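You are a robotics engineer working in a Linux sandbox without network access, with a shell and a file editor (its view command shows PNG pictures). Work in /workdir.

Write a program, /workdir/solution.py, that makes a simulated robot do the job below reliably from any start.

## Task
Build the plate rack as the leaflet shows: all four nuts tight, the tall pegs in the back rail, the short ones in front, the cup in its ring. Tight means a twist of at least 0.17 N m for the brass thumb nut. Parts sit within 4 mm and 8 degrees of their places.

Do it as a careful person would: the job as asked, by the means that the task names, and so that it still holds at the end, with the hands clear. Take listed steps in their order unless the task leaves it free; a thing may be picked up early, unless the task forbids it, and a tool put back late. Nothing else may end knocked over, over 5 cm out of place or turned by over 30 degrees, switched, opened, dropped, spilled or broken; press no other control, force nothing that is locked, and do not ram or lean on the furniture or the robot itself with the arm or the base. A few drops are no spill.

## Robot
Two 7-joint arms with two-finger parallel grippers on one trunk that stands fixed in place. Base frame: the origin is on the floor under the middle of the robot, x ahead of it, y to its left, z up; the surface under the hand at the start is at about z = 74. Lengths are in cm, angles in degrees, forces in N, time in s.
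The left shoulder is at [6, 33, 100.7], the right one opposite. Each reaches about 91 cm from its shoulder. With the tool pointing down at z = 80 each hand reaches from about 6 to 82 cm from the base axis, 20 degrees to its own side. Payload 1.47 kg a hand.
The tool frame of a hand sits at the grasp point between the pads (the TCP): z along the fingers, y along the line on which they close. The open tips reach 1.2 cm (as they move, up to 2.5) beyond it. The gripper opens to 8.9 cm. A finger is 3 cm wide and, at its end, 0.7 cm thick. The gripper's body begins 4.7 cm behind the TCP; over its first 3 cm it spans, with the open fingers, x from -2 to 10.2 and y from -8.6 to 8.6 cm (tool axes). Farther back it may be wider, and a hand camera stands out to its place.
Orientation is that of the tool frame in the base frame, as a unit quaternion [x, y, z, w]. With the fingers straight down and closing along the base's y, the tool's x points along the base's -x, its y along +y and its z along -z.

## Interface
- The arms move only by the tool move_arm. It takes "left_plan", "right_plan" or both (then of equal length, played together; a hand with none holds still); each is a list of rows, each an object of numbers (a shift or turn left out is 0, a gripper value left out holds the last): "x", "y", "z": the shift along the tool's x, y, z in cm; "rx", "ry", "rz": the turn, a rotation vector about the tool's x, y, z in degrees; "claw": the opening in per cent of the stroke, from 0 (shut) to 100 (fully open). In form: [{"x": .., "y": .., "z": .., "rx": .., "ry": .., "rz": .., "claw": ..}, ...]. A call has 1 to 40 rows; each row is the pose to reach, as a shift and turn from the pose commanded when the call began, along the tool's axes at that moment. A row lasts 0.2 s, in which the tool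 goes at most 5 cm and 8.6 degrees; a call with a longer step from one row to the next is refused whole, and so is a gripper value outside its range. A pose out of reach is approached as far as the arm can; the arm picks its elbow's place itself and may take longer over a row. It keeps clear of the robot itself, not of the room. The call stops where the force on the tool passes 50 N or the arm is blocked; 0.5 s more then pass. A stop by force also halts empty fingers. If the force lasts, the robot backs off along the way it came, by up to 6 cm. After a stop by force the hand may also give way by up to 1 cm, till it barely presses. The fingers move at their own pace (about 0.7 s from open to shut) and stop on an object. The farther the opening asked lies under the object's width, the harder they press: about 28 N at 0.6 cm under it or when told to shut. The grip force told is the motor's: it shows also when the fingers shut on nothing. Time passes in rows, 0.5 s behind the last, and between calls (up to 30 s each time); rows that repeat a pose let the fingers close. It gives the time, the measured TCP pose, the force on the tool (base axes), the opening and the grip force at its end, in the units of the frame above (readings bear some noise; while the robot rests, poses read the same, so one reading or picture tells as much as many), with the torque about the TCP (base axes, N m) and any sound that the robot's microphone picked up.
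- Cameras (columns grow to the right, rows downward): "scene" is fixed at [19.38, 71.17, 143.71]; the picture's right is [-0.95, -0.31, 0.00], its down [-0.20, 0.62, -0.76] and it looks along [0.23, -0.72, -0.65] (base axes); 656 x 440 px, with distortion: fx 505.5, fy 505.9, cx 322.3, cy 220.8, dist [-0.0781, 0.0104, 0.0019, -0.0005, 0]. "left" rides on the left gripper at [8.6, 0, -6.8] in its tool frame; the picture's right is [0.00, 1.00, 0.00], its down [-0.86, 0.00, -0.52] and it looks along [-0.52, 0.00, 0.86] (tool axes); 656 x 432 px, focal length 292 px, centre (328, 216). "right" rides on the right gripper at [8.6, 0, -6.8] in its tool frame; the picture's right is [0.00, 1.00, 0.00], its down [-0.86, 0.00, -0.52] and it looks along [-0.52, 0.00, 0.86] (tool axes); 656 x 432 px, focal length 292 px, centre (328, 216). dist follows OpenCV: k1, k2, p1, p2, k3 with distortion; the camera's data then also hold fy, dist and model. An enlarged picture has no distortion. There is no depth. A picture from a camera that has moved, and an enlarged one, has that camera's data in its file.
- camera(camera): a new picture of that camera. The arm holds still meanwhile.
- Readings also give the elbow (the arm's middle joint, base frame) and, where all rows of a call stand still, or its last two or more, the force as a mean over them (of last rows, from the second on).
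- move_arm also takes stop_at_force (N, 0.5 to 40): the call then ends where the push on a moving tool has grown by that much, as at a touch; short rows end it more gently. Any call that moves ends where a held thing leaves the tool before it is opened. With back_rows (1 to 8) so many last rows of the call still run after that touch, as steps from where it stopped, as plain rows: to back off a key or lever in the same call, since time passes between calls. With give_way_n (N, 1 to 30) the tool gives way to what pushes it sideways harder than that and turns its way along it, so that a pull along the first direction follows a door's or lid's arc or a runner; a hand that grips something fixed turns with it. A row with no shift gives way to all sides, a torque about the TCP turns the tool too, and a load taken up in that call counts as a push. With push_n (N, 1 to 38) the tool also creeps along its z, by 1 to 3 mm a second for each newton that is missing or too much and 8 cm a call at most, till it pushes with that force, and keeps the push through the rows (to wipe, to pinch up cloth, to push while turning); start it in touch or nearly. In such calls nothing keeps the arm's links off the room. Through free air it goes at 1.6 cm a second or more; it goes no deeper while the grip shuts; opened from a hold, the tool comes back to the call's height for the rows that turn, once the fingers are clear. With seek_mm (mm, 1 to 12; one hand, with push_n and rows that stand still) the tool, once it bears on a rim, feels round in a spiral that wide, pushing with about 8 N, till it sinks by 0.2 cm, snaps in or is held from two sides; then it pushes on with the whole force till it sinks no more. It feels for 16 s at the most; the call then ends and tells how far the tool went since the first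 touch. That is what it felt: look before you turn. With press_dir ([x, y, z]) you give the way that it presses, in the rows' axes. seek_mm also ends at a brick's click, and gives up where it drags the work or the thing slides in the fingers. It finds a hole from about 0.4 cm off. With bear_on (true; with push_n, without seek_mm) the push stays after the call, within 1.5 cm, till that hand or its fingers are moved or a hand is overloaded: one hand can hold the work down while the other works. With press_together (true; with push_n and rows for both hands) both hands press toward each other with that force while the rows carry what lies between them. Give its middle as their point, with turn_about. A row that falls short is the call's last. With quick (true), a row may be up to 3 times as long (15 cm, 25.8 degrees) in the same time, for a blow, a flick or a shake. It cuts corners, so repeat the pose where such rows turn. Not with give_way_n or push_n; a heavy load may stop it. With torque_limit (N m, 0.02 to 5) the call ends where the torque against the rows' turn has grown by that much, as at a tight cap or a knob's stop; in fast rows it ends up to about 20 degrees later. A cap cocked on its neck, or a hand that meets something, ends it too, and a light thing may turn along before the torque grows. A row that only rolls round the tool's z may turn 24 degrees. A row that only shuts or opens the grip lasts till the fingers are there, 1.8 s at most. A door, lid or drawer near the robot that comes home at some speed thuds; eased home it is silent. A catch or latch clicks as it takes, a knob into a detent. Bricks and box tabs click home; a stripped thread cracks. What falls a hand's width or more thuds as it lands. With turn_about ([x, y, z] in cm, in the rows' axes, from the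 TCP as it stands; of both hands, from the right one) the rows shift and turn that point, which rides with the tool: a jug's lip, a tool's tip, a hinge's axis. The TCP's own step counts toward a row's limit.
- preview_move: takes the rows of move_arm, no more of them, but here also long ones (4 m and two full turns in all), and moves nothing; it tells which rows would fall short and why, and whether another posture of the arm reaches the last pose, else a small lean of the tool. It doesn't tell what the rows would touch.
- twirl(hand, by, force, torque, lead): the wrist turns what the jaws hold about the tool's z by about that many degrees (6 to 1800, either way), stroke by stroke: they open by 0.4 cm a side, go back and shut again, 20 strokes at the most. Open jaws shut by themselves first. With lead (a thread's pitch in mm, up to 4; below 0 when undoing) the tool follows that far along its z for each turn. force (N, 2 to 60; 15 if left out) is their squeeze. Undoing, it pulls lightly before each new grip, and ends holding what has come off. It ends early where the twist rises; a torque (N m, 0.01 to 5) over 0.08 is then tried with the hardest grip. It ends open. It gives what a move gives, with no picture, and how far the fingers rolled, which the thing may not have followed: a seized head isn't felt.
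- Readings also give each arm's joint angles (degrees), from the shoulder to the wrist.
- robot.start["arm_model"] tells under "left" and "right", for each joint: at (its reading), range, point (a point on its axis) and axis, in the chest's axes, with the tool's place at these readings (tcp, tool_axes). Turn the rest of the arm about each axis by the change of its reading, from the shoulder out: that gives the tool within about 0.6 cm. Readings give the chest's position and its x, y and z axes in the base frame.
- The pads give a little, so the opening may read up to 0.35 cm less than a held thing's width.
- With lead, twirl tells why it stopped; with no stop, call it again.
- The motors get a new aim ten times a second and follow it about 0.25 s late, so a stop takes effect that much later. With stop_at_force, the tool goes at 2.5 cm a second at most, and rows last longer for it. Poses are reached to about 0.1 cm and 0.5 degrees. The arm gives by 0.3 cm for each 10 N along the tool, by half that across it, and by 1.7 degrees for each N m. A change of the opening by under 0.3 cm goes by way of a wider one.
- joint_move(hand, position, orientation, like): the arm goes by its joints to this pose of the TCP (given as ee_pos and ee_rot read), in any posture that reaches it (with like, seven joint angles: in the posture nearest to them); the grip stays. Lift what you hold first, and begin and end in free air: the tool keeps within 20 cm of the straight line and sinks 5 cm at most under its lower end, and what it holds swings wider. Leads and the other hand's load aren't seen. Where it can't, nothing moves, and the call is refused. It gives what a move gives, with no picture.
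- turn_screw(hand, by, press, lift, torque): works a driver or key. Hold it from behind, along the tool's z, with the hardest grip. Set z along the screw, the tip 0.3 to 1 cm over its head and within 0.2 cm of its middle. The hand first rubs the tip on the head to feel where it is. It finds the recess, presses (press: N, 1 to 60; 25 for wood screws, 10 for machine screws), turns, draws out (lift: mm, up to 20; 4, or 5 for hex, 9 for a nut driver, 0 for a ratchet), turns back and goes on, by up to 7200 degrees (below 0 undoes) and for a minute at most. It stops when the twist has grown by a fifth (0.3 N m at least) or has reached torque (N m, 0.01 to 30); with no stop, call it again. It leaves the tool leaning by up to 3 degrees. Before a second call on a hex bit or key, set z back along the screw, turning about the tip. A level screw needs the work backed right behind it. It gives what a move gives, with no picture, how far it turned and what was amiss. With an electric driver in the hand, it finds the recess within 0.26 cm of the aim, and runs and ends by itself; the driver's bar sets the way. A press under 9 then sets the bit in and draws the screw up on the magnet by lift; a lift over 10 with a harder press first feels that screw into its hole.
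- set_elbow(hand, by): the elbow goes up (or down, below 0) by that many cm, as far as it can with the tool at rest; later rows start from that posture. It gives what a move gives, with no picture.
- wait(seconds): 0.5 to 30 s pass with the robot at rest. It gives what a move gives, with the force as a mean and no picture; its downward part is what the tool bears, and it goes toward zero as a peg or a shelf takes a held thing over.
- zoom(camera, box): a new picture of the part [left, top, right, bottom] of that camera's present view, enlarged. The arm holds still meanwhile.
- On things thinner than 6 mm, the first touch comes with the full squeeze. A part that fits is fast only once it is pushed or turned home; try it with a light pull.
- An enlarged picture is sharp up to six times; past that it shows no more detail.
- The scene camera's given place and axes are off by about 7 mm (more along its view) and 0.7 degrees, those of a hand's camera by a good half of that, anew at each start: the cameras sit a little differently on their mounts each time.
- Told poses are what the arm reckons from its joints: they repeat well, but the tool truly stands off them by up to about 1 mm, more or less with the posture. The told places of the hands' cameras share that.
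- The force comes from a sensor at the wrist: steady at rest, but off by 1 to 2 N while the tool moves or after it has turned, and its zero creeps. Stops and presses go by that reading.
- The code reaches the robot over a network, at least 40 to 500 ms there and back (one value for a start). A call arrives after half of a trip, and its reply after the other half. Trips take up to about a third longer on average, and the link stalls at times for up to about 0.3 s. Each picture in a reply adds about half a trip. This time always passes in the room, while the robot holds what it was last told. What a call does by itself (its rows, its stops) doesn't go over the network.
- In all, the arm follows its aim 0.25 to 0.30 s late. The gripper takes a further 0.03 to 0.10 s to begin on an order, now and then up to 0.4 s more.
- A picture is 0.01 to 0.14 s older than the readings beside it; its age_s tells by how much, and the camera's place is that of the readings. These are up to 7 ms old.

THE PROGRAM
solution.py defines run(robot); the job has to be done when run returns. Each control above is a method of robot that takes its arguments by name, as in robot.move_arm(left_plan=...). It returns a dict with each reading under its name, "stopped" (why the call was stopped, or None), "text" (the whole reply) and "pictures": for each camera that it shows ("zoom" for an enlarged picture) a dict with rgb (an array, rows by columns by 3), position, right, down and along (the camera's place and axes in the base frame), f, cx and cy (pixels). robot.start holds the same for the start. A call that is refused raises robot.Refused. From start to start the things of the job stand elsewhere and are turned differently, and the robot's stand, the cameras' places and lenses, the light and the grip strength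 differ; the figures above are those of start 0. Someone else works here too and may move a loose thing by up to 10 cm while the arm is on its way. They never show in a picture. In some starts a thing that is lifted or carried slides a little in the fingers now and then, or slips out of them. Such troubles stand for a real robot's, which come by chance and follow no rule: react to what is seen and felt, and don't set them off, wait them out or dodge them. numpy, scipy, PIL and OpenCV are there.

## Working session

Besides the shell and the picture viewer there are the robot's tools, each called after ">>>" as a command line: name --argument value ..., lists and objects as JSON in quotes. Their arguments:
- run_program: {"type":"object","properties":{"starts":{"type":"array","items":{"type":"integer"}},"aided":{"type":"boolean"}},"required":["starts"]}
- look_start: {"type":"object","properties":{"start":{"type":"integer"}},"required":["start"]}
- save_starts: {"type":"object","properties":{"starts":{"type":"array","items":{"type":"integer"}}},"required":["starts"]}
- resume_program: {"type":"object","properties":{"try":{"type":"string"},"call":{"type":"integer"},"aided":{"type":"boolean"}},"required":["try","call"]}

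Start 0 reads:
time: 0.0
left_ee_pos: [44.07, 14.13, 100.28]
left_ee_rot: [-0.001, 1.0, 0.0, 0.0]
left_ft_force: [0.0, 0.0, 0.0]
left_moment: [0.0, 0.0, 0.0]
left_opening: 8.89
left_finger_force: 0.1
left_joint angles: [40.0, -10.0, -12.7, 121.5, -2.4, 68.3, -151.6]
left_elbow: [6.69, 33.9, 130.41]
right_ee_pos: [46.94, -25.74, 101.91]
right_ee_rot: [0.0, 1.0, 0.0, 0.0]
right_ft_force: [0.0, 0.0, 0.0]
right_moment: [0.0, 0.0, 0.0]
right_opening: 8.89
right_finger_force: 0.0
right_joint angles: [88.9, -34.6, -63.3, 119.2, -31.0, 79.8, -143.6]
right_elbow: [10.4, -47.79, 126.2]
chest position: [0.0, 0.02, 100.71]
chest axes: [[1.0, 0.0004, 0.0], [-0.0004, 1.0, 0.0], [0.0, 0.0, 1.0]]
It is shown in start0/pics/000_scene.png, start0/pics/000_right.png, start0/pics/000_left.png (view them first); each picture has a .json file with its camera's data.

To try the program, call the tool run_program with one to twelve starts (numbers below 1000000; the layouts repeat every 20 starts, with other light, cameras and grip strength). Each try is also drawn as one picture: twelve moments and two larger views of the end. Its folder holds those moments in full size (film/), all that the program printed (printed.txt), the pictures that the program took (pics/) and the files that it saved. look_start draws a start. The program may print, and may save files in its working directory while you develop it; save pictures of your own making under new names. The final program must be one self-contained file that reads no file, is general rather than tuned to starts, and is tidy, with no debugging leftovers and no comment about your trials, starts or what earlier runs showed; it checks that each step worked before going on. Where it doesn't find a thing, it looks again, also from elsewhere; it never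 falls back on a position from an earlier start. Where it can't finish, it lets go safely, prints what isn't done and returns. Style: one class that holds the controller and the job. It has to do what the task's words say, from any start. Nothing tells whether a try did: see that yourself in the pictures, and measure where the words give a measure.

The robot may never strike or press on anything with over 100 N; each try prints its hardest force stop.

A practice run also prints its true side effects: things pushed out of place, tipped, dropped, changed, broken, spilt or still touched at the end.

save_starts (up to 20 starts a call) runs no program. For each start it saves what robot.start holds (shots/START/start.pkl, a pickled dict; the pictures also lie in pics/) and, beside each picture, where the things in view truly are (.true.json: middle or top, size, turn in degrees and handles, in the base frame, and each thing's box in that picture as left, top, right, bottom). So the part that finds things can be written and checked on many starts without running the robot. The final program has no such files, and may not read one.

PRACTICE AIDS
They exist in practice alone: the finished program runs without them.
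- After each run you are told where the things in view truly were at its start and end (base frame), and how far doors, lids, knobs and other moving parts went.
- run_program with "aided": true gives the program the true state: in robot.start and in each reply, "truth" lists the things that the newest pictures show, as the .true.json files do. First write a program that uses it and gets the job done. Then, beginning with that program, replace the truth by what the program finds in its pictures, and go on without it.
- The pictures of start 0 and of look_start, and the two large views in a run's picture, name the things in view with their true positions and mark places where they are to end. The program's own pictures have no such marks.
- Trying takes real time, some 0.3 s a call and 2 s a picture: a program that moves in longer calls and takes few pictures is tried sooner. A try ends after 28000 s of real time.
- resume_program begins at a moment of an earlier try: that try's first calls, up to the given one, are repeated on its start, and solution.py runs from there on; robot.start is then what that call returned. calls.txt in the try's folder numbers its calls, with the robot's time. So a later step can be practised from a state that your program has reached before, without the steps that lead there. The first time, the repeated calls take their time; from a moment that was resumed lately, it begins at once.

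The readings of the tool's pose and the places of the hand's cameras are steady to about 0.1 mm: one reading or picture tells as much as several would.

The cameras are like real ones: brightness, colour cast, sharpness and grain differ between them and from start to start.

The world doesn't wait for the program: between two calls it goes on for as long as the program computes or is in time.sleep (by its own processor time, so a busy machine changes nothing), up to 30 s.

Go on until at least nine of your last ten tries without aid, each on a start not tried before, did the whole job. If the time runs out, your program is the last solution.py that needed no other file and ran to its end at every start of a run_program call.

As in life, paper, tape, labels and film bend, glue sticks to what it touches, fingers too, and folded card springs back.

```bash
cd /workdir && ls -laR . | head -50 && cat start0/pics/*.json; nproc; free -g; python3 -c "import cv2, scipy, numpy; print(cv2.__version__, scipy.__version__, numpy.__version__)"
```

```text
.:
total 16
drwxr-xr-x  4 agent agent 4096 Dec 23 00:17 .
drwxr-xr-x 22 root  root  4096 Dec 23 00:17 ..
drwxr-xr-x  2 agent agent 4096 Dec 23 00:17 pics
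drwxr-xr-x  3 agent agent 4096 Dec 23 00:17 start0

./pics:
total 8
drwxr-xr-x 2 agent agent 4096 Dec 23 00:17 .
drwxr-xr-x 4 agent agent 4096 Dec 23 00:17 ..

./start0:
total 12
drwxr-xr-x 3 agent agent 4096 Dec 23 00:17 .
drwxr-xr-x 4 agent agent 4096 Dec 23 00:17 ..
drwxr-xr-x 2 agent agent 4096 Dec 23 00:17 pics

./start0/pics:
total 1216
drwxr-xr-x 2 agent agent   4096 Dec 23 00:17 .
drwxr-xr-x 3 agent agent   4096 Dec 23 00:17 ..
-rw-r--r-- 1 agent agent    189 Jan  1  1970 000_left.json
-rw-r--r-- 1 agent agent 436410 Jan  1  1970 000_left.png
-rw-r--r-- 1 agent agent    193 Jan  1  1970 000_right.json
-rw-r--r-- 1 agent agent 389626 Jan  1  1970 000_right.png
-rw-r--r-- 1 agent agent    275 Jan  1  1970 000_scene.json
-rw-r--r-- 1 agent agent 391281 Jan  1  1970 000_scene.png
{"position": [35.4, 14.21, 107.04], "right": [-0.0006, 1.0, 0.0015], "down": [0.856, -0.0003, 0.517], "along": [0.517, 0.0017, -0.856], "f": 292.0, "cx": 328.0, "cy": 216.0, "age_s": 0.026}{"position": [38.29, -25.71, 108.6], "right": [0.0001, 1.0, 0.0019], "down": [0.8565, -0.0011, 0.5163], "along": [0.5163, 0.0017, -0.8565], "f": 292.0, "cx": 328.0, "cy": 216.0, "age_s": 0.039}{"position": [19.38, 71.17, 143.71], "right": [-0.9517, -0.307, 0.0], "down": [-0.1991, 0.6171, -0.7613], "along": [0.2337, -0.7245, -0.6484], "f": 505.5, "cx": 322.3, "cy": 220.8, "fy": 505.9, "dist": [-0.0781, 0.0104, 0.0019, -0.0005, 0], "model": "radial", "age_s": 0.103}2
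               total        used        free      shared  buff/cache   available
Mem:               3           0           3           0           0           3
Swap:              0           0           0
4.12.0 1.16.1 2.3.5
```

View /workdir/start0/pics/000_scene.png

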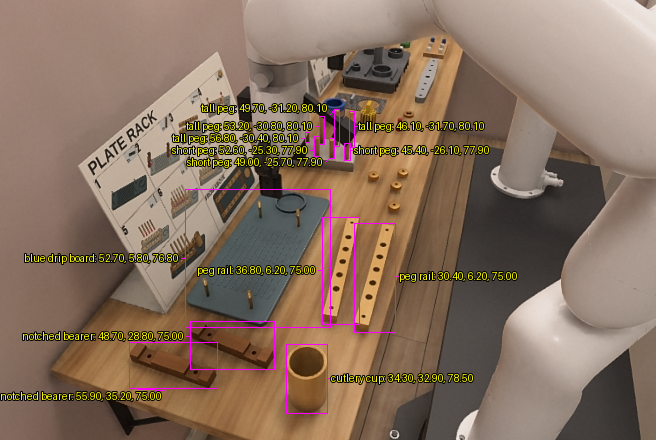

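View /workdir/start0/pics/000_right.png

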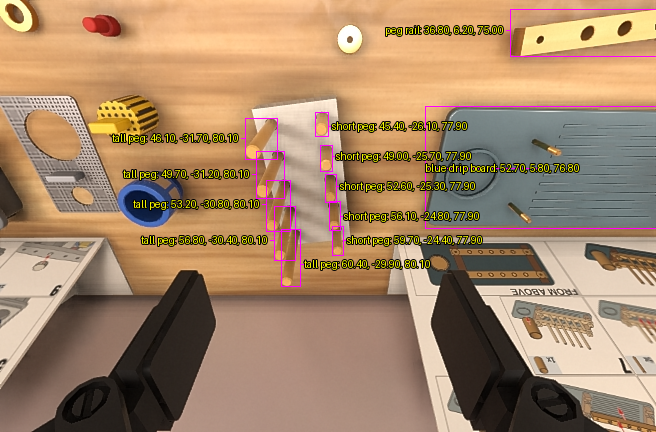

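View /workdir/start0/pics/000_left.png

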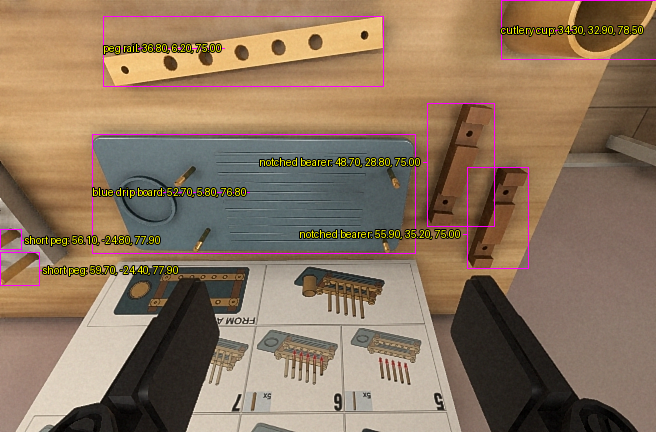

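>>> save_starts --starts '[0,1,2,3,4,5,6,7,8,9,10,11,12,13,14,15,16,17,18,19]'

```text
shots/0: start.pkl, pics/000_scene.true.json, pics/000_right.true.json, pics/000_left.true.json
shots/1: start.pkl, pics/000_scene.true.json, pics/000_right.true.json, pics/000_left.true.json
shots/2: start.pkl, pics/000_scene.true.json, pics/000_right.true.json, pics/000_left.true.json
shots/3: start.pkl, pics/000_scene.true.json, pics/000_right.true.json, pics/000_left.true.json
shots/4: start.pkl, pics/000_scene.true.json, pics/000_right.true.json, pics/000_left.true.json
shots/5: start.pkl, pics/000_scene.true.json, pics/000_right.true.json, pics/000_left.true.json
shots/6: start.pkl, pics/000_scene.true.json, pics/000_right.true.json, pics/000_left.true.json
shots/7: start.pkl, pics/000_scene.true.json, pics/000_right.true.json, pics/000_left.true.json
shots/8: start.pkl, pics/000_scene.true.json, pics/000_right.true.json, pics/000_left.true.json
shots/9: start.pkl, pics/000_scene.true.json, pics/000_right.true.json, pics/000_left.true.json
shots/10: start.pkl, pics/000_scene.true.json, pics/000_right.true.json, pics/000_left.true.json
shots/11: start.pkl, pics/000_scene.true.json, pics/000_right.true.json, pics/000_left.true.json
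shots/12: start.pkl, pics/000_scene.true.json, pics/000_right.true.json, pics/000_left.true.json
shots/13: start.pkl, pics/000_scene.true.json, pics/000_right.true.json, pics/000_left.true.json
shots/14: start.pkl, pics/000_scene.true.json, pics/000_right.true.json, pics/000_left.true.json
shots/15: start.pkl, pics/000_scene.true.json, pics/000_right.true.json, pics/000_left.true.json
shots/16: start.pkl, pics/000_scene.true.json, pics/000_right.true.json, pics/000_left.true.json
shots/17: start.pkl, pics/000_scene.true.json, pics/000_right.true.json, pics/000_left.true.json
shots/18: start.pkl, pics/000_scene.true.json, pics/000_right.true.json, pics/000_left.true.json
shots/19: start.pkl, pics/000_scene.true.json, pics/000_right.true.json, pics/000_left.true.json
```

```bash
cd /workdir && ls shots/0 shots/0/pics && cat shots/0/pics/000_scene.true.json && echo && cat shots/0/pics/000_right.true.json && echo && python3 -c "
import pickle
d=pickle.load(open('shots/0/start.pkl','rb'))
for k,v in d.items():
    if k=='pictures':
        for c,p in v.items(): print(c,{a:(b if a!='rgb' else b.shape) for a,b in p.items()})
    else: print(k,':',repr(v))
"
```

```text
shots/0:
pics
start.pkl

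shots/0/pics:
000_left.json
000_left.png
000_left.true.json
000_right.json
000_right.png
000_right.true.json
000_scene.json
000_scene.png
000_scene.true.json
{"time_s": 0.0, "things": [{"name": "blue drip board", "centre": [52.7, 5.8, 76.8], "size": [35.6, 15.6, 5.5], "yaw": -91.0, "tilt": 0, "foot_top_z": [74.0, 79.5], "box": [185, 189, 330, 327]}, {"name": "notched bearer", "centre": [48.7, 28.8, 75.0], "size": [2.4, 14.0, 2.0], "yaw": -96.0, "tilt": 0, "foot_top_z": [74.0, 76.0], "box": [190, 321, 274, 369]}, {"name": "peg rail", "centre": [30.4, 6.2, 75.0], "size": [25.6, 2.4, 2.0], "yaw": -87.0, "tilt": 0, "foot_top_z": [74.0, 76.0], "box": [354, 223, 395, 332]}, {"name": "notched bearer", "centre": [55.9, 35.2, 75.0], "size": [2.4, 14.0, 2.0], "yaw": -91.0, "tilt": 0, "foot_top_z": [74.0, 76.0], "box": [129, 342, 217, 388]}, {"name": "peg rail", "centre": [36.8, 6.2, 75.0], "size": [25.6, 2.4, 2.0], "yaw": -83.0, "tilt": 0, "foot_top_z": [74.0, 76.0], "box": [322, 217, 359, 324]}, {"name": "short peg", "centre": [59.7, -24.4, 77.9], "size": [1.2, 1.2, 7.0], "yaw": -83.0, "tilt": 0, "foot_top_z": [74.4, 81.4]}, {"name": "short peg", "centre": [56.1, -24.8, 77.9], "size": [1.2, 1.2, 7.0], "yaw": -83.0, "tilt": 0, "foot_top_z": [74.4, 81.4]}, {"name": "short peg", "centre": [52.6, -25.3, 77.9], "size": [1.2, 1.2, 7.0], "yaw": -83.0, "tilt": 0, "foot_top_z": [74.4, 81.4], "box": [314, 136, 319, 156]}, {"name": "short peg", "centre": [49.0, -25.7, 77.9], "size": [1.2, 1.2, 7.0], "yaw": -83.0, "tilt": 0, "foot_top_z": [74.4, 81.4], "box": [329, 138, 334, 158]}, {"name": "short peg", "centre": [45.4, -26.1, 77.9], "size": [1.2, 1.2, 7.0], "yaw": -83.0, "tilt": 0, "foot_top_z": [74.4, 81.4], "box": [344, 143, 350, 160]}, {"name": "tall peg", "centre": [60.4, -29.9, 80.1],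 "size": [1.2, 1.2, 11.5], "yaw": -83.0, "tilt": 0, "foot_top_z": [74.4, 85.9]}, {"name": "tall peg", "centre": [56.8, -30.4, 80.1], "size": [1.2, 1.2, 11.5], "yaw": -83.0, "tilt": 0, "foot_top_z": [74.4, 85.9], "box": [305, 132, 309, 142]}, {"name": "tall peg", "centre": [53.2, -30.8, 80.1], "size": [1.2, 1.2, 11.5], "yaw": -83.0, "tilt": 0, "foot_top_z": [74.4, 85.9], "box": [319, 116, 324, 144]}, {"name": "tall peg", "centre": [49.7, -31.2, 80.1], "size": [1.2, 1.2, 11.5], "yaw": -83.0, "tilt": 0, "foot_top_z": [74.4, 85.9], "box": [334, 109, 339, 146]}, {"name": "tall peg", "centre": [46.1, -31.7, 80.1], "size": [1.2, 1.2, 11.5], "yaw": -83.0, "tilt": 0, "foot_top_z": [74.4, 85.9], "box": [349, 111, 354, 147]}, {"name": "cutlery cup", "centre": [34.3, 32.9, 78.5], "size": [5.6, 5.6, 9.0], "yaw": -77.0, "tilt": 0, "foot_top_z": [74.0, 83.0], "box": [286, 344, 327, 413]}]}
{"time_s": 0.0, "things": [{"name": "blue drip board", "centre": [52.7, 5.8, 76.8], "size": [35.6, 15.6, 5.5], "yaw": -91.0, "tilt": 0, "foot_top_z": [74.0, 79.5], "box": [425, 106, 656, 228]}, {"name": "notched bearer", "centre": [48.7, 28.8, 75.0], "size": [2.4, 14.0, 2.0], "yaw": -96.0, "tilt": 0, "foot_top_z": [74.0, 76.0]}, {"name": "peg rail", "centre": [30.4, 6.2, 75.0], "size": [25.6, 2.4, 2.0], "yaw": -87.0, "tilt": 0, "foot_top_z": [74.0, 76.0]}, {"name": "notched bearer", "centre": [55.9, 35.2, 75.0], "size": [2.4, 14.0, 2.0], "yaw": -91.0, "tilt": 0, "foot_top_z": [74.0, 76.0]}, {"name": "peg rail", "centre": [36.8, 6.2, 75.0], "size": [25.6, 2.4, 2.0], "yaw": -83.0, "tilt": 0, "foot_top_z": [74.0, 76.0], "box": [510, 9, 656, 56]}, {"name": "short peg", "centre": [59.7, -24.4, 77.9], "size": [1.2, 1.2, 7.0], "yaw": -83.0, "tilt": 0, "foot_top_z": [74.4, 81.4], "box": [332, 226, 343, 255]},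 {"name": "short peg", "centre": [56.1, -24.8, 77.9], "size": [1.2, 1.2, 7.0], "yaw": -83.0, "tilt": 0, "foot_top_z": [74.4, 81.4], "box": [329, 201, 340, 230]}, {"name": "short peg", "centre": [52.6, -25.3, 77.9], "size": [1.2, 1.2, 7.0], "yaw": -83.0, "tilt": 0, "foot_top_z": [74.4, 81.4], "box": [325, 174, 336, 202]}, {"name": "short peg", "centre": [49.0, -25.7, 77.9], "size": [1.2, 1.2, 7.0], "yaw": -83.0, "tilt": 0, "foot_top_z": [74.4, 81.4], "box": [320, 145, 332, 171]}, {"name": "short peg", "centre": [45.4, -26.1, 77.9], "size": [1.2, 1.2, 7.0], "yaw": -83.0, "tilt": 0, "foot_top_z": [74.4, 81.4], "box": [315, 112, 328, 136]}, {"name": "tall peg", "centre": [60.4, -29.9, 80.1], "size": [1.2, 1.2, 11.5], "yaw": -83.0, "tilt": 0, "foot_top_z": [74.4, 85.9], "box": [281, 229, 300, 286]}, {"name": "tall peg", "centre": [56.8, -30.4, 80.1], "size": [1.2, 1.2, 11.5], "yaw": -83.0, "tilt": 0, "foot_top_z": [74.4, 85.9], "box": [274, 206, 295, 260]}, {"name": "tall peg", "centre": [53.2, -30.8, 80.1], "size": [1.2, 1.2, 11.5], "yaw": -83.0, "tilt": 0, "foot_top_z": [74.4, 85.9], "box": [266, 180, 290, 231]}, {"name": "tall peg", "centre": [49.7, -31.2, 80.1], "size": [1.2, 1.2, 11.5], "yaw": -83.0, "tilt": 0, "foot_top_z": [74.4, 85.9], "box": [256, 151, 284, 198]}, {"name": "tall peg", "centre": [46.1, -31.7, 80.1], "size": [1.2, 1.2, 11.5], "yaw": -83.0, "tilt": 0, "foot_top_z": [74.4, 85.9], "box": [245, 118, 277, 159]}, {"name": "cutlery cup", "centre": [34.3, 32.9, 78.5], "size": [5.6, 5.6, 9.0], "yaw": -77.0, "tilt": 0, "foot_top_z": [74.0, 83.0]}]}
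stopped : None
text : 'time: 0.0\nleft_ee_pos: [44.07, 14.13, 100.28]\nleft_ee_rot: [-0.001, 1.0, 0.0, 0.0]\nleft_ft_force: [0.0, 0.0, 0.0]\nleft_moment: [0.0, 0.0, 0.0]\nleft_opening: 8.89\nleft_finger_force: 0.1\nleft_joint angles: [40.0, -10.0, -12.7, 121.5, -2.4, 68.3, -151.6]\nleft_elbow: [6.69, 33.9, 130.41]\nright_ee_pos: [46.94, -25.74, 101.91]\nright_ee_rot: [0.0, 1.0, 0.0, 0.0]\nright_ft_force: [0.0, 0.0, 0.0]\nright_moment: [0.0, 0.0, 0.0]\nright_opening: 8.89\nright_finger_force: 0.0\nright_joint angles: [88.9, -34.6, -63.3, 119.2, -31.0, 79.8, -143.6]\nright_elbow: [10.4, -47.79, 126.2]\nchest position: [0.0, 0.02, 100.71]\nchest axes: [[1.0, 0.0004, 0.0], [-0.0004, 1.0, 0.0], [0.0, 0.0, 1.0]]'
time : 0.0
left_ee_pos : [44.07, 14.13, 100.28]
left_ee_rot : [-0.001, 1.0, 0.0, 0.0]
left_ft_force : [0.0, 0.0, 0.0]
left_moment : [0.0, 0.0, 0.0]
left_opening : 8.89
left_finger_force : 0.1
left_joint angles : [40.0, -10.0, -12.7, 121.5, -2.4, 68.3, -151.6]
left_elbow : [6.69, 33.9, 130.41]
right_ee_pos : [46.94, -25.74, 101.91]
right_ee_rot : [0.0, 1.0, 0.0, 0.0]
right_ft_force : [0.0, 0.0, 0.0]
right_moment : [0.0, 0.0, 0.0]
right_opening : 8.89
right_finger_force : 0.0
right_joint angles : [88.9, -34.6, -63.3, 119.2, -31.0, 79.8, -143.6]
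right_elbow : [10.4, -47.79, 126.2]
chest position : [0.0, 0.02, 100.71]
chest axes : [[1.0, 0.0004, 0.0], [-0.0004, 1.0, 0.0], [0.0, 0.0, 1.0]]
scene {'position': array([ 19.38,  71.17, 143.71]), 'right': array([-0.9517, -0.307 ,  0.    ]), 'down': array([-0.1991,  0.6171, -0.7613]), 'along': array([ 0.2337, -0.7245, -0.6484]), 'f': 505.5, 'cx': 322.3, 'cy': 220.8, 'fy': 505.9, 'dist': array([-0.0781,  0.0104,  0.0019, -0.0005,  0.    ]), 'model': 'radial', 'age_s': 0.103, 'rgb': (440, 656, 3)}
right {'position': array([ 38.29, -25.71, 108.6 ]), 'right': array([1.0e-04, 1.0e+00, 1.9e-03]), 'down': array([ 0.8565, -0.0011,  0.5163]), 'along': array([ 0.5163,  0.0017, -0.8565]), 'f': 292.0, 'cx': 328.0, 'cy': 216.0, 'age_s': 0.039, 'rgb': (432, 656, 3)}
left {'position': array([ 35.4 ,  14.21, 107.04]), 'right': array([-6.0e-04,  1.0e+00,  1.5e-03]), 'down': array([ 8.56e-01, -3.00e-04,  5.17e-01]), 'along': array([ 0.517 ,  0.0017, -0.856 ]), 'f': 292.0, 'cx': 328.0, 'cy': 216.0, 'age_s': 0.026, 'rgb': (432, 656, 3)}
arm_model : {'left': {'at': [39.98, -10.0, -12.69, 121.5, -2.36, 68.27, -151.62], 'range': [[-175.0, 175.0], [-116.0, 118.0], [-175.0, 175.0], [-3.0, 181.0], [-175.0, 175.0], [-95.0, 178.0], [-175.0, 175.0]], 'point': [[6.0, 33.0, 0.0], [6.0, 33.0, 0.0], [2.1, 36.27, 28.86], [6.71, 33.91, 29.74], [37.38, 17.72, 24.26], [37.38, 17.72, 24.26], [44.07, 14.11, 14.56]], 'axis': [[0.0, 0.0, -1.0], [0.6425, 0.7663, 0.0], [0.133, -0.1115, -0.9848], [0.461, 0.8866, -0.0381], [-0.8176, 0.4411, 0.3701], [0.4748, 0.8801, 0.0001], [-0.0002, 0.0001, 1.0]], 'slides': [False, False, False, False, False, False, False], 'tcp': [44.08, 14.11, -0.42], 'tool_axes': [[-1.0, -0.0006, -0.0002], [-0.0006, 1.0, -0.0001], [0.0002, -0.0001, -1.0]]}, 'right': {'at': [88.86, -34.61, -63.27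, 119.16, -30.98, 79.76, -143.58], 'range': [[-175.0, 175.0], [-116.0, 118.0], [-175.0, 175.0], [-3.0, 181.0], [-175.0, 175.0], [-95.0, 178.0], [-175.0, 175.0]], 'point': [[6.0, -33.0, 0.0], [6.0, -33.0, 0.0], [5.67, -49.64, 24.12], [10.4, -47.79, 25.46], [40.84, -30.29, 25.89], [40.84, -30.29, 25.89], [46.94, -25.77, 16.19]], 'axis': [[0.0, 0.0, 1.0], [-0.9998, 0.0199, 0.0], [-0.0113, -0.5679, 0.8231], [-0.435, 0.7439, 0.5073], [0.7917, 0.5844, -0.178], [-0.5937, 0.8047, 0.0008], [-0.0006, 0.0005, -1.0]], 'slides': [False, False, False, False, False, False, False], 'tcp': [46.94, -25.76, 1.21], 'tool_axes': [[-1.0, 0.0, 0.0006], [0.0, 1.0, 0.0005], [-0.0006, 0.0005, -1.0]]}}
```

```bash
cd /workdir && python3 -c "
import json,pickle
for s in range(20):
    t=json.load(open(f'shots/{s}/pics/000_scene.true.json'))['things']
    d=pickle.load(open(f'shots/{s}/start.pkl','rb'))
    print('---',s,d['left_ee_pos'],d['right_ee_pos'],d['chest position'],d['pictures']['scene']['position'], d['pictures']['left']['f'], d['pictures']['right']['f'])
    sp=[x for x in t if x['name']=='short peg']; tp=[x for x in t if x['name']=='tall peg']
    for x in t:
        if 'peg' in x['name'] and 'rail' not in x['name']: continue
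        print('  ',x['name'],x['centre'],x['size'],x['yaw'],x['tilt'],x['foot_top_z'])
    print('   short',len(sp),sp[0]['centre'],sp[-1]['centre'],sp[0]['size'],'tall',len(tp),tp[0]['centre'],tp[-1]['centre'],tp[0]['size'])
"
python3 -c "
from PIL import Image
for k in range(4):
    W=Image.new('RGB',(656*3,440*2))
    for i in range(6):
        s=k*6+i
        if s>=20: break
        W.paste(Image.open(f'/workdir/shots/{s}/pics/000_scene.png'),((i%3)*656,(i//3)*440))
    W.save(f'/workdir/pics/sheet{k}.png')
"
```

```text
--- 0 [44.07, 14.13, 100.28] [46.94, -25.74, 101.91] [0.0, 0.02, 100.71] [ 19.38  71.17 143.71] 292.0 292.0
   blue drip board [52.7, 5.8, 76.8] [35.6, 15.6, 5.5] -91.0 0 [74.0, 79.5]
   notched bearer [48.7, 28.8, 75.0] [2.4, 14.0, 2.0] -96.0 0 [74.0, 76.0]
   peg rail [30.4, 6.2, 75.0] [25.6, 2.4, 2.0] -87.0 0 [74.0, 76.0]
   notched bearer [55.9, 35.2, 75.0] [2.4, 14.0, 2.0] -91.0 0 [74.0, 76.0]
   peg rail [36.8, 6.2, 75.0] [25.6, 2.4, 2.0] -83.0 0 [74.0, 76.0]
   cutlery cup [34.3, 32.9, 78.5] [5.6, 5.6, 9.0] -77.0 0 [74.0, 83.0]
   short 5 [59.7, -24.4, 77.9] [45.4, -26.1, 77.9] [1.2, 1.2, 7.0] tall 5 [60.4, -29.9, 80.1] [46.1, -31.7, 80.1] [1.2, 1.2, 11.5]
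--- 1 [37.73, 37.74, 107.2] [46.19, -3.0, 99.55] [-0.01, 0.01, 100.7] [ -5.56 119.96 151.02] 292.0 292.0
   blue drip board [47.3, 24.9, 76.8] [35.6, 15.6, 5.5] -91.0 0 [74.0, 79.5]
   notched bearer [33.6, 54.4, 75.0] [2.4, 14.0, 2.0] -60.0 0 [74.0, 76.0]
   peg rail [27.2, 23.2, 75.0] [25.6, 2.4, 2.0] -82.0 0 [74.0, 76.0]
   notched bearer [59.1, 53.8, 75.0] [2.4, 14.0, 2.0] -96.0 0 [74.0, 76.0]
   peg rail [36.2, 35.4, 75.0] [25.6, 2.4, 2.0] -89.0 0 [74.0, 76.0]
   cutlery cup [28.4, 41.8, 78.5] [5.6, 5.6, 9.0] 104.0 0 [74.0, 83.0]
   short 5 [59.7, -6.0, 77.9] [45.7, -2.5, 77.9] [1.2, 1.2, 7.0] tall 5 [58.3, -11.4, 80.1] [44.3, -7.9, 80.1] [1.2, 1.2, 11.5]
--- 2 [36.55, 28.42, 108.37] [63.34, -20.26, 97.8] [0.02, 0.01, 100.7] [ 17.39 -20.47 165.6 ] 292.0 292.0
   blue drip board [60.6, 23.2, 76.8] [35.6, 15.6, 5.5] -86.0 0 [74.0, 79.5]
   notched bearer [59.8, 51.2, 75.0] [2.4, 14.0, 2.0] -79.0 0 [74.0, 76.0]
   peg rail [42.7, 24.4, 75.0] [25.6, 2.4, 2.0] -83.0 0 [74.0, 76.0]
   notched bearer [43.5, 57.5, 75.0] [2.4, 14.0, 2.0] -63.0 0 [74.0, 76.0]
   peg rail [48.3, 23.1, 75.0] [25.6, 2.4, 2.0] -90.0 0 [74.0, 76.0]
   cutlery cup [46.5, 46.3, 78.5] [5.6, 5.6, 9.0] -103.0 0 [74.0, 83.0]
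   short 5 [75.2, -2.7, 77.9] [60.8, -2.7, 77.9] [1.2, 1.2, 7.0] tall 5 [75.2, -8.3, 80.1] [60.8, -8.3, 80.1] [1.2, 1.2, 11.5]
--- 3 [40.77, 21.92, 103.73] [46.7, -15.03, 97.92] [-0.01, 0.0, 100.69] [ -1.41 -27.27 157.16] 292.0 292.0
   blue drip board [44.8, 16.4, 76.8] [35.6, 15.6, 5.5] -90.0 0 [74.0, 79.5]
   notched bearer [43.8, 40.2, 75.0] [2.4, 14.0, 2.0] 102.0 0 [74.0, 76.0]
   peg rail [26.3, 26.6, 75.0] [25.6, 2.4, 2.0] -87.0 0 [74.0, 76.0]
   notched bearer [49.2, 48.5, 75.0] [2.4, 14.0, 2.0] 77.0 0 [74.0, 76.0]
   peg rail [32.6, 17.4, 75.0] [25.6, 2.4, 2.0] -88.0 0 [74.0, 76.0]
   cutlery cup [33.2, 50.8, 78.5] [5.6, 5.6, 9.0] -104.0 0 [74.0, 83.0]
   short 5 [55.0, -10.1, 77.9] [41.4, -5.4, 77.9] [1.2, 1.2, 7.0] tall 5 [53.2, -15.4, 80.1] [39.6, -10.7, 80.1] [1.2, 1.2, 11.5]
--- 4 [44.51, 12.69, 103.02] [42.56, -18.32, 104.21] [0.01, 0.0, 100.7] [ 10.33 103.96 159.54] 292.0 292.0
   blue drip board [50.0, 8.9, 76.8] [35.6, 15.6, 5.5] -93.0 0 [74.0, 79.5]
   notched bearer [48.7, 31.5, 75.0] [2.4, 14.0, 2.0] -86.0 0 [74.0, 76.0]
   peg rail [32.3, 13.4, 75.0] [25.6, 2.4, 2.0] -97.0 0 [74.0, 76.0]
   notched bearer [49.4, 41.8, 75.0] [2.4, 14.0, 2.0] -84.0 0 [74.0, 76.0]
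   peg rail [38.1, 10.7, 75.0] [25.6, 2.4, 2.0] -91.0 0 [74.0, 76.0]
   cutlery cup [35.9, 39.8, 78.5] [5.6, 5.6, 9.0] -112.0 0 [74.0, 83.0]
   short 5 [57.8, -21.6, 77.9] [45.2, -14.7, 77.9] [1.2, 1.2, 7.0] tall 5 [55.1, -26.5, 80.1] [42.5, -19.6, 80.1] [1.2, 1.2, 11.5]
--- 5 [42.72, 17.76, 104.16] [43.57, -15.67, 104.75] [-0.01, -0.01, 100.7] [ -6.1   77.37 136.49] 292.0 292.0
   blue drip board [46.4, 15.5, 76.8] [35.6, 15.6, 5.5] -95.0 0 [74.0, 79.5]
   notched bearer [48.1, 37.4, 75.0] [2.4, 14.0, 2.0] -90.0 0 [74.0, 76.0]
   peg rail [26.5, 13.5, 75.0] [25.6, 2.4, 2.0] -83.0 0 [74.0, 76.0]
   notched bearer [53.8, 45.6, 75.0] [2.4, 14.0, 2.0] -89.0 0 [74.0, 76.0]
   peg rail [33.3, 13.1, 75.0] [25.6, 2.4, 2.0] -90.0 0 [74.0, 76.0]
   cutlery cup [30.4, 41.6, 78.5] [5.6, 5.6, 9.0] -119.0 0 [74.0, 83.0]
   short 5 [51.6, -11.6, 77.9] [37.5, -8.8, 77.9] [1.2, 1.2, 7.0] tall 5 [50.5, -17.1, 80.1] [36.4, -14.3, 80.1] [1.2, 1.2, 11.5]
--- 6 [42.94, 16.99, 100.34] [41.71, -20.12, 104.94] [-0.01, 0.01, 100.7] [ 19.67  65.35 151.45] 292.0 292.0
   blue drip board [51.4, 6.6, 76.8] [35.6, 15.6, 5.5] -91.0 0 [74.0, 79.5]
   notched bearer [48.5, 27.7, 75.0] [2.4, 14.0, 2.0] -92.0 0 [74.0, 76.0]
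   peg rail [30.2, 16.4, 75.0] [25.6, 2.4, 2.0] -91.0 0 [74.0, 76.0]
   notched bearer [56.0, 37.8, 75.0] [2.4, 14.0, 2.0] 101.0 0 [74.0, 76.0]
   peg rail [38.3, 9.8, 75.0] [25.6, 2.4, 2.0] -99.0 0 [74.0, 76.0]
   cutlery cup [39.2, 36.6, 78.5] [5.6, 5.6, 9.0] -98.0 0 [74.0, 83.0]
   short 5 [56.0, -17.6, 77.9] [42.1, -21.5, 77.9] [1.2, 1.2, 7.0] tall 5 [57.5, -23.0, 80.1] [43.7, -26.9, 80.1] [1.2, 1.2, 11.5]
--- 7 [44.58, 12.19, 100.09] [44.24, -27.9, 103.72] [0.01, 0.0, 100.71] [ -1.73 -41.65 152.75] 292.0 292.0
   blue drip board [47.9, 7.4, 76.8] [35.6, 15.6, 5.5] -89.0 0 [74.0, 79.5]
   notched bearer [60.1, 37.0, 75.0] [2.4, 14.0, 2.0] 113.0 0 [74.0, 76.0]
   peg rail [27.8, 9.4, 75.0] [25.6, 2.4, 2.0] -88.0 0 [74.0, 76.0]
   notched bearer [43.3, 35.1, 75.0] [2.4, 14.0, 2.0] -18.0 0 [74.0, 76.0]
   peg rail [35.0, 10.9, 75.0] [25.6, 2.4, 2.0] -88.0 0 [74.0, 76.0]
   cutlery cup [29.6, 31.5, 78.5] [5.6, 5.6, 9.0] 63.0 0 [74.0, 83.0]
   short 5 [50.5, -18.1, 77.9] [36.2, -16.5, 77.9] [1.2, 1.2, 7.0] tall 5 [49.9, -23.6, 80.1] [35.6, -22.0, 80.1] [1.2, 1.2, 11.5]
--- 8 [39.98, 23.34, 106.9] [38.49, -7.38, 108.27] [-0.01, 0.01, 100.7] [ 19.06  78.31 145.98] 292.0 292.0
   blue drip board [57.4, 20.5, 76.8] [35.6, 15.6, 5.5] -87.0 0 [74.0, 79.5]
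   notched bearer [56.9, 42.8, 75.0] [2.4, 14.0, 2.0] -81.0 0 [74.0, 76.0]
   peg rail [35.7, 21.6, 75.0] [25.6, 2.4, 2.0] -88.0 0 [74.0, 76.0]
   notched bearer [55.7, 50.3, 75.0] [2.4, 14.0, 2.0] 93.0 0 [74.0, 76.0]
   peg rail [43.7, 16.7, 75.0] [25.6, 2.4, 2.0] -85.0 0 [74.0, 76.0]
   cutlery cup [44.6, 43.5, 78.5] [5.6, 5.6, 9.0] -97.0 0 [74.0, 83.0]
   short 5 [59.1, -6.6, 77.9] [45.9, -12.3, 77.9] [1.2, 1.2, 7.0] tall 5 [61.3, -11.8, 80.1] [48.1, -17.5, 80.1] [1.2, 1.2, 11.5]
--- 9 [36.49, 14.23, 108.08] [42.3, -18.79, 106.68] [0.0, 0.01, 100.71] [ -8.59 105.34 154.51] 292.0 292.0
   blue drip board [54.9, 16.3, 76.8] [35.6, 15.6, 5.5] -91.0 0 [74.0, 79.5]
   notched bearer [55.2, 38.6, 75.0] [2.4, 14.0, 2.0] -85.0 0 [74.0, 76.0]
   peg rail [38.8, 15.0, 75.0] [25.6, 2.4, 2.0] -89.0 0 [74.0, 76.0]
   notched bearer [42.6, 46.1, 75.0] [2.4, 14.0, 2.0] -115.0 0 [74.0, 76.0]
   peg rail [43.4, 11.5, 75.0] [25.6, 2.4, 2.0] -89.0 0 [74.0, 76.0]
   cutlery cup [38.2, 36.0, 78.5] [5.6, 5.6, 9.0] -120.0 0 [74.0, 83.0]
   short 5 [67.5, -17.6, 77.9] [55.0, -10.6, 77.9] [1.2, 1.2, 7.0] tall 5 [64.8, -22.5, 80.1] [52.2, -15.5, 80.1] [1.2, 1.2, 11.5]
--- 10 [38.79, 5.21, 108.62] [40.58, -22.34, 107.31] [-0.0, -0.01, 100.71] [  1.1   64.2  136.51] 292.0 292.0
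   blue drip board [57.3, 2.0, 76.8] [35.6, 15.6, 5.5] -91.0 0 [74.0, 79.5]
   notched bearer [56.1, 26.6, 75.0] [2.4, 14.0, 2.0] -98.0 0 [74.0, 76.0]
   peg rail [34.6, -1.3, 75.0] [25.6, 2.4, 2.0] -91.0 0 [74.0, 76.0]
   notched bearer [62.8, 34.5, 75.0] [2.4, 14.0, 2.0] -92.0 0 [74.0, 76.0]
   peg rail [43.4, 6.3, 75.0] [25.6, 2.4, 2.0] -76.0 0 [74.0, 76.0]
   cutlery cup [41.0, 28.7, 78.5] [5.6, 5.6, 9.0] 18.0 0 [74.0, 83.0]
   short 5 [66.9, -26.8, 77.9] [52.9, -23.2, 77.9] [1.2, 1.2, 7.0] tall 5 [65.5, -32.2, 80.1] [51.5, -28.6, 80.1] [1.2, 1.2, 11.5]
--- 11 [55.27, 31.1, 99.25] [44.18, -13.65, 99.56] [0.0, -0.01, 100.7] [ 16.13  85.83 183.63] 292.0 292.0
   blue drip board [55.4, 11.5, 76.8] [35.6, 15.6, 5.5] -88.0 0 [74.0, 79.5]
   notched bearer [53.2, 37.7, 75.0] [2.4, 14.0, 2.0] -43.0 0 [74.0, 76.0]
   peg rail [35.3, 18.5, 75.0] [25.6, 2.4, 2.0] -89.0 0 [74.0, 76.0]
   notched bearer [52.3, 47.4, 75.0] [2.4, 14.0, 2.0] -96.0 0 [74.0, 76.0]
   peg rail [42.8, 16.8, 75.0] [25.6, 2.4, 2.0] -86.0 0 [74.0, 76.0]
   cutlery cup [38.2, 40.1, 78.5] [5.6, 5.6, 9.0] 32.0 0 [74.0, 83.0]
   short 5 [60.6, -18.7, 77.9] [48.6, -10.8, 77.9] [1.2, 1.2, 7.0] tall 5 [57.5, -23.4, 80.1] [45.5, -15.4, 80.1] [1.2, 1.2, 11.5]
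--- 12 [48.89, 21.4, 98.28] [42.58, -18.06, 107.13] [0.01, -0.0, 100.69] [-11.37  79.44 227.49] 292.0 292.0
   blue drip board [60.1, 10.0, 76.8] [35.6, 15.6, 5.5] -88.0 0 [74.0, 79.5]
   notched bearer [74.4, 41.0, 75.0] [2.4, 14.0, 2.0] 85.0 0 [74.0, 76.0]
   peg rail [40.5, 7.4, 75.0] [25.6, 2.4, 2.0] -95.0 0 [74.0, 76.0]
   notched bearer [59.8, 34.5, 75.0] [2.4, 14.0, 2.0] 79.0 0 [74.0, 76.0]
   peg rail [48.4, 8.4, 75.0] [25.6, 2.4, 2.0] -91.0 0 [74.0, 76.0]
   cutlery cup [45.4, 32.4, 78.5] [5.6, 5.6, 9.0] 142.0 0 [74.0, 83.0]
   short 5 [68.5, -21.1, 77.9] [55.2, -15.6, 77.9] [1.2, 1.2, 7.0] tall 5 [66.4, -26.3, 80.1] [53.1, -20.8, 80.1] [1.2, 1.2, 11.5]
--- 13 [43.96, 24.42, 103.87] [45.01, -66.77, 101.49] [-0.01, -0.01, 100.73] [ 13.83 -66.07 176.79] 292.0 292.0
   blue drip board [55.5, 13.2, 76.8] [35.6, 15.6, 5.5] -87.0 0 [74.0, 79.5]
   notched bearer [57.1, 36.1, 75.0] [2.4, 14.0, 2.0] 90.0 0 [74.0, 76.0]
   peg rail [37.3, 16.7, 75.0] [25.6, 2.4, 2.0] -94.0 0 [74.0, 76.0]
   notched bearer [66.9, 47.9, 75.0] [2.4, 14.0, 2.0] -83.0 0 [74.0, 76.0]
   peg rail [42.9, 19.8, 75.0] [25.6, 2.4, 2.0] -94.0 0 [74.0, 76.0]
   cutlery cup [41.4, 41.0, 78.5] [5.6, 5.6, 9.0] 16.0 0 [74.0, 83.0]
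   short 5 [67.7, -15.9, 77.9] [54.1, -11.2, 77.9] [1.2, 1.2, 7.0] tall 5 [65.9, -21.2, 80.1] [52.3, -16.5, 80.1] [1.2, 1.2, 11.5]
--- 14 [39.59, 35.86, 105.58] [46.02, -4.77, 100.32] [-0.01, -0.0, 100.7] [ -2.84  84.46 136.76] 292.0 292.0
   blue drip board [46.3, 24.9, 76.8] [35.6, 15.6, 5.5] -89.0 0 [74.0, 79.5]
   notched bearer [52.8, 52.3, 75.0] [2.4, 14.0, 2.0] 77.0 0 [74.0, 76.0]
   peg rail [26.5, 24.2, 75.0] [25.6, 2.4, 2.0] -97.0 0 [74.0, 76.0]
   notched bearer [35.3, 55.9, 75.0] [2.4, 14.0, 2.0] 69.0 0 [74.0, 76.0]
   peg rail [33.7, 21.4, 75.0] [25.6, 2.4, 2.0] -87.0 0 [74.0, 76.0]
   cutlery cup [28.5, 47.5, 78.5] [5.6, 5.6, 9.0] -89.0 0 [74.0, 83.0]
   short 5 [54.8, -0.6, 77.9] [41.8, -6.8, 77.9] [1.2, 1.2, 7.0] tall 5 [57.2, -5.6, 80.1] [44.2, -11.9, 80.1] [1.2, 1.2, 11.5]
--- 15 [45.48, 23.57, 107.38] [42.59, -18.15, 105.36] [-0.01, -0.01, 100.7] [ 24.52  85.55 138.88] 292.0 292.0
   blue drip board [57.8, 17.1, 76.8] [35.6, 15.6, 5.5] -90.0 0 [74.0, 79.5]
   notched bearer [56.6, 41.7, 75.0] [2.4, 14.0, 2.0] -98.0 0 [74.0, 76.0]
   peg rail [37.3, 18.7, 75.0] [25.6, 2.4, 2.0] -88.0 0 [74.0, 76.0]
   notched bearer [57.0, 50.9, 75.0] [2.4, 14.0, 2.0] 98.0 0 [74.0, 76.0]
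   peg rail [46.4, 14.2, 75.0] [25.6, 2.4, 2.0] -93.0 0 [74.0, 76.0]
   cutlery cup [42.8, 39.0, 78.5] [5.6, 5.6, 9.0] -140.0 0 [74.0, 83.0]
   short 5 [74.2, -9.9, 77.9] [60.0, -7.3, 77.9] [1.2, 1.2, 7.0] tall 5 [73.2, -15.4, 80.1] [59.0, -12.8, 80.1] [1.2, 1.2, 11.5]
--- 16 [40.39, 22.66, 108.05] [44.01, -14.59, 98.46] [-0.01, -0.0, 100.7] [ 12.6   78.04 144.97] 292.0 292.0
   blue drip board [61.7, 16.9, 76.8] [35.6, 15.6, 5.5] -92.0 0 [74.0, 79.5]
   notched bearer [62.2, 42.4, 75.0] [2.4, 14.0, 2.0] -113.0 0 [74.0, 76.0]
   peg rail [39.7, 17.3, 75.0] [25.6, 2.4, 2.0] -91.0 0 [74.0, 76.0]
   notched bearer [68.5, 49.8, 75.0] [2.4, 14.0, 2.0] -88.0 0 [74.0, 76.0]
   peg rail [47.3, 21.4, 75.0] [25.6, 2.4, 2.0] -78.0 0 [74.0, 76.0]
   cutlery cup [45.9, 42.9, 78.5] [5.6, 5.6, 9.0] -4.0 0 [74.0, 83.0]
   short 5 [66.9, -4.8, 77.9] [52.6, -5.5, 77.9] [1.2, 1.2, 7.0] tall 5 [67.2, -10.4, 80.1] [52.8, -11.1, 80.1] [1.2, 1.2, 11.5]
--- 17 [41.31, 20.83, 107.93] [44.26, -13.51, 100.92] [0.01, -0.01, 100.7] [ -0.48 -21.6  161.59] 292.0 292.0
   blue drip board [47.4, 21.8, 76.8] [35.6, 15.6, 5.5] -92.0 0 [74.0, 79.5]
   notched bearer [48.7, 43.2, 75.0] [2.4, 14.0, 2.0] -95.0 0 [74.0, 76.0]
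   peg rail [28.9, 19.9, 75.0] [25.6, 2.4, 2.0] -92.0 0 [74.0, 76.0]
   notched bearer [47.5, 53.9, 75.0] [2.4, 14.0, 2.0] -92.0 0 [74.0, 76.0]
   peg rail [33.3, 18.1, 75.0] [25.6, 2.4, 2.0] -90.0 0 [74.0, 76.0]
   cutlery cup [33.0, 51.5, 78.5] [5.6, 5.6, 9.0] -108.0 0 [74.0, 83.0]
   short 5 [53.3, -10.8, 77.9] [39.5, -6.4, 77.9] [1.2, 1.2, 7.0] tall 5 [51.6, -16.1, 80.1] [37.8, -11.8, 80.1] [1.2, 1.2, 11.5]
--- 18 [45.83, 27.42, 102.19] [37.18, -12.33, 108.52] [0.0, 0.01, 100.69] [ 10.52  80.98 132.2 ] 292.0 292.0
   blue drip board [61.9, 18.6, 76.8] [35.6, 15.6, 5.5] -87.0 0 [74.0, 79.5]
   notched bearer [41.4, 46.0, 75.0] [2.4, 14.0, 2.0] 178.0 0 [74.0, 76.0]
   peg rail [41.6, 18.9, 75.0] [25.6, 2.4, 2.0] -83.0 0 [74.0, 76.0]
   notched bearer [64.1, 48.3, 75.0] [2.4, 14.0, 2.0] 109.0 0 [74.0, 76.0]
   peg rail [49.9, 20.7, 75.0] [25.6, 2.4, 2.0] -89.0 0 [74.0, 76.0]
   cutlery cup [48.9, 47.3, 78.5] [5.6, 5.6, 9.0] -97.0 0 [74.0, 83.0]
   short 5 [63.9, -7.3, 77.9] [50.2, -11.6, 77.9] [1.2, 1.2, 7.0] tall 5 [65.6, -12.6, 80.1] [51.9, -16.9, 80.1] [1.2, 1.2, 11.5]
--- 19 [43.12, 16.65, 101.85] [59.25, -29.66, 99.79] [0.02, -0.02, 100.71] [ 10.89 -49.21 158.19] 292.0 292.0
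   blue drip board [46.5, 5.8, 76.8] [35.6, 15.6, 5.5] -90.0 0 [74.0, 79.5]
   notched bearer [41.3, 27.5, 75.0] [2.4, 14.0, 2.0] 94.0 0 [74.0, 76.0]
   peg rail [25.8, 9.4, 75.0] [25.6, 2.4, 2.0] -94.0 0 [74.0, 76.0]
   notched bearer [47.4, 35.4, 75.0] [2.4, 14.0, 2.0] -91.0 0 [74.0, 76.0]
   peg rail [31.1, 13.6, 75.0] [25.6, 2.4, 2.0] -90.0 0 [74.0, 76.0]
   cutlery cup [30.9, 36.0, 78.5] [5.6, 5.6, 9.0] -159.0 0 [74.0, 83.0]
   short 5 [48.1, -17.4, 77.9] [33.7, -17.1, 77.9] [1.2, 1.2, 7.0] tall 5 [48.0, -23.0, 80.1] [33.6, -22.7, 80.1] [1.2, 1.2, 11.5]
```

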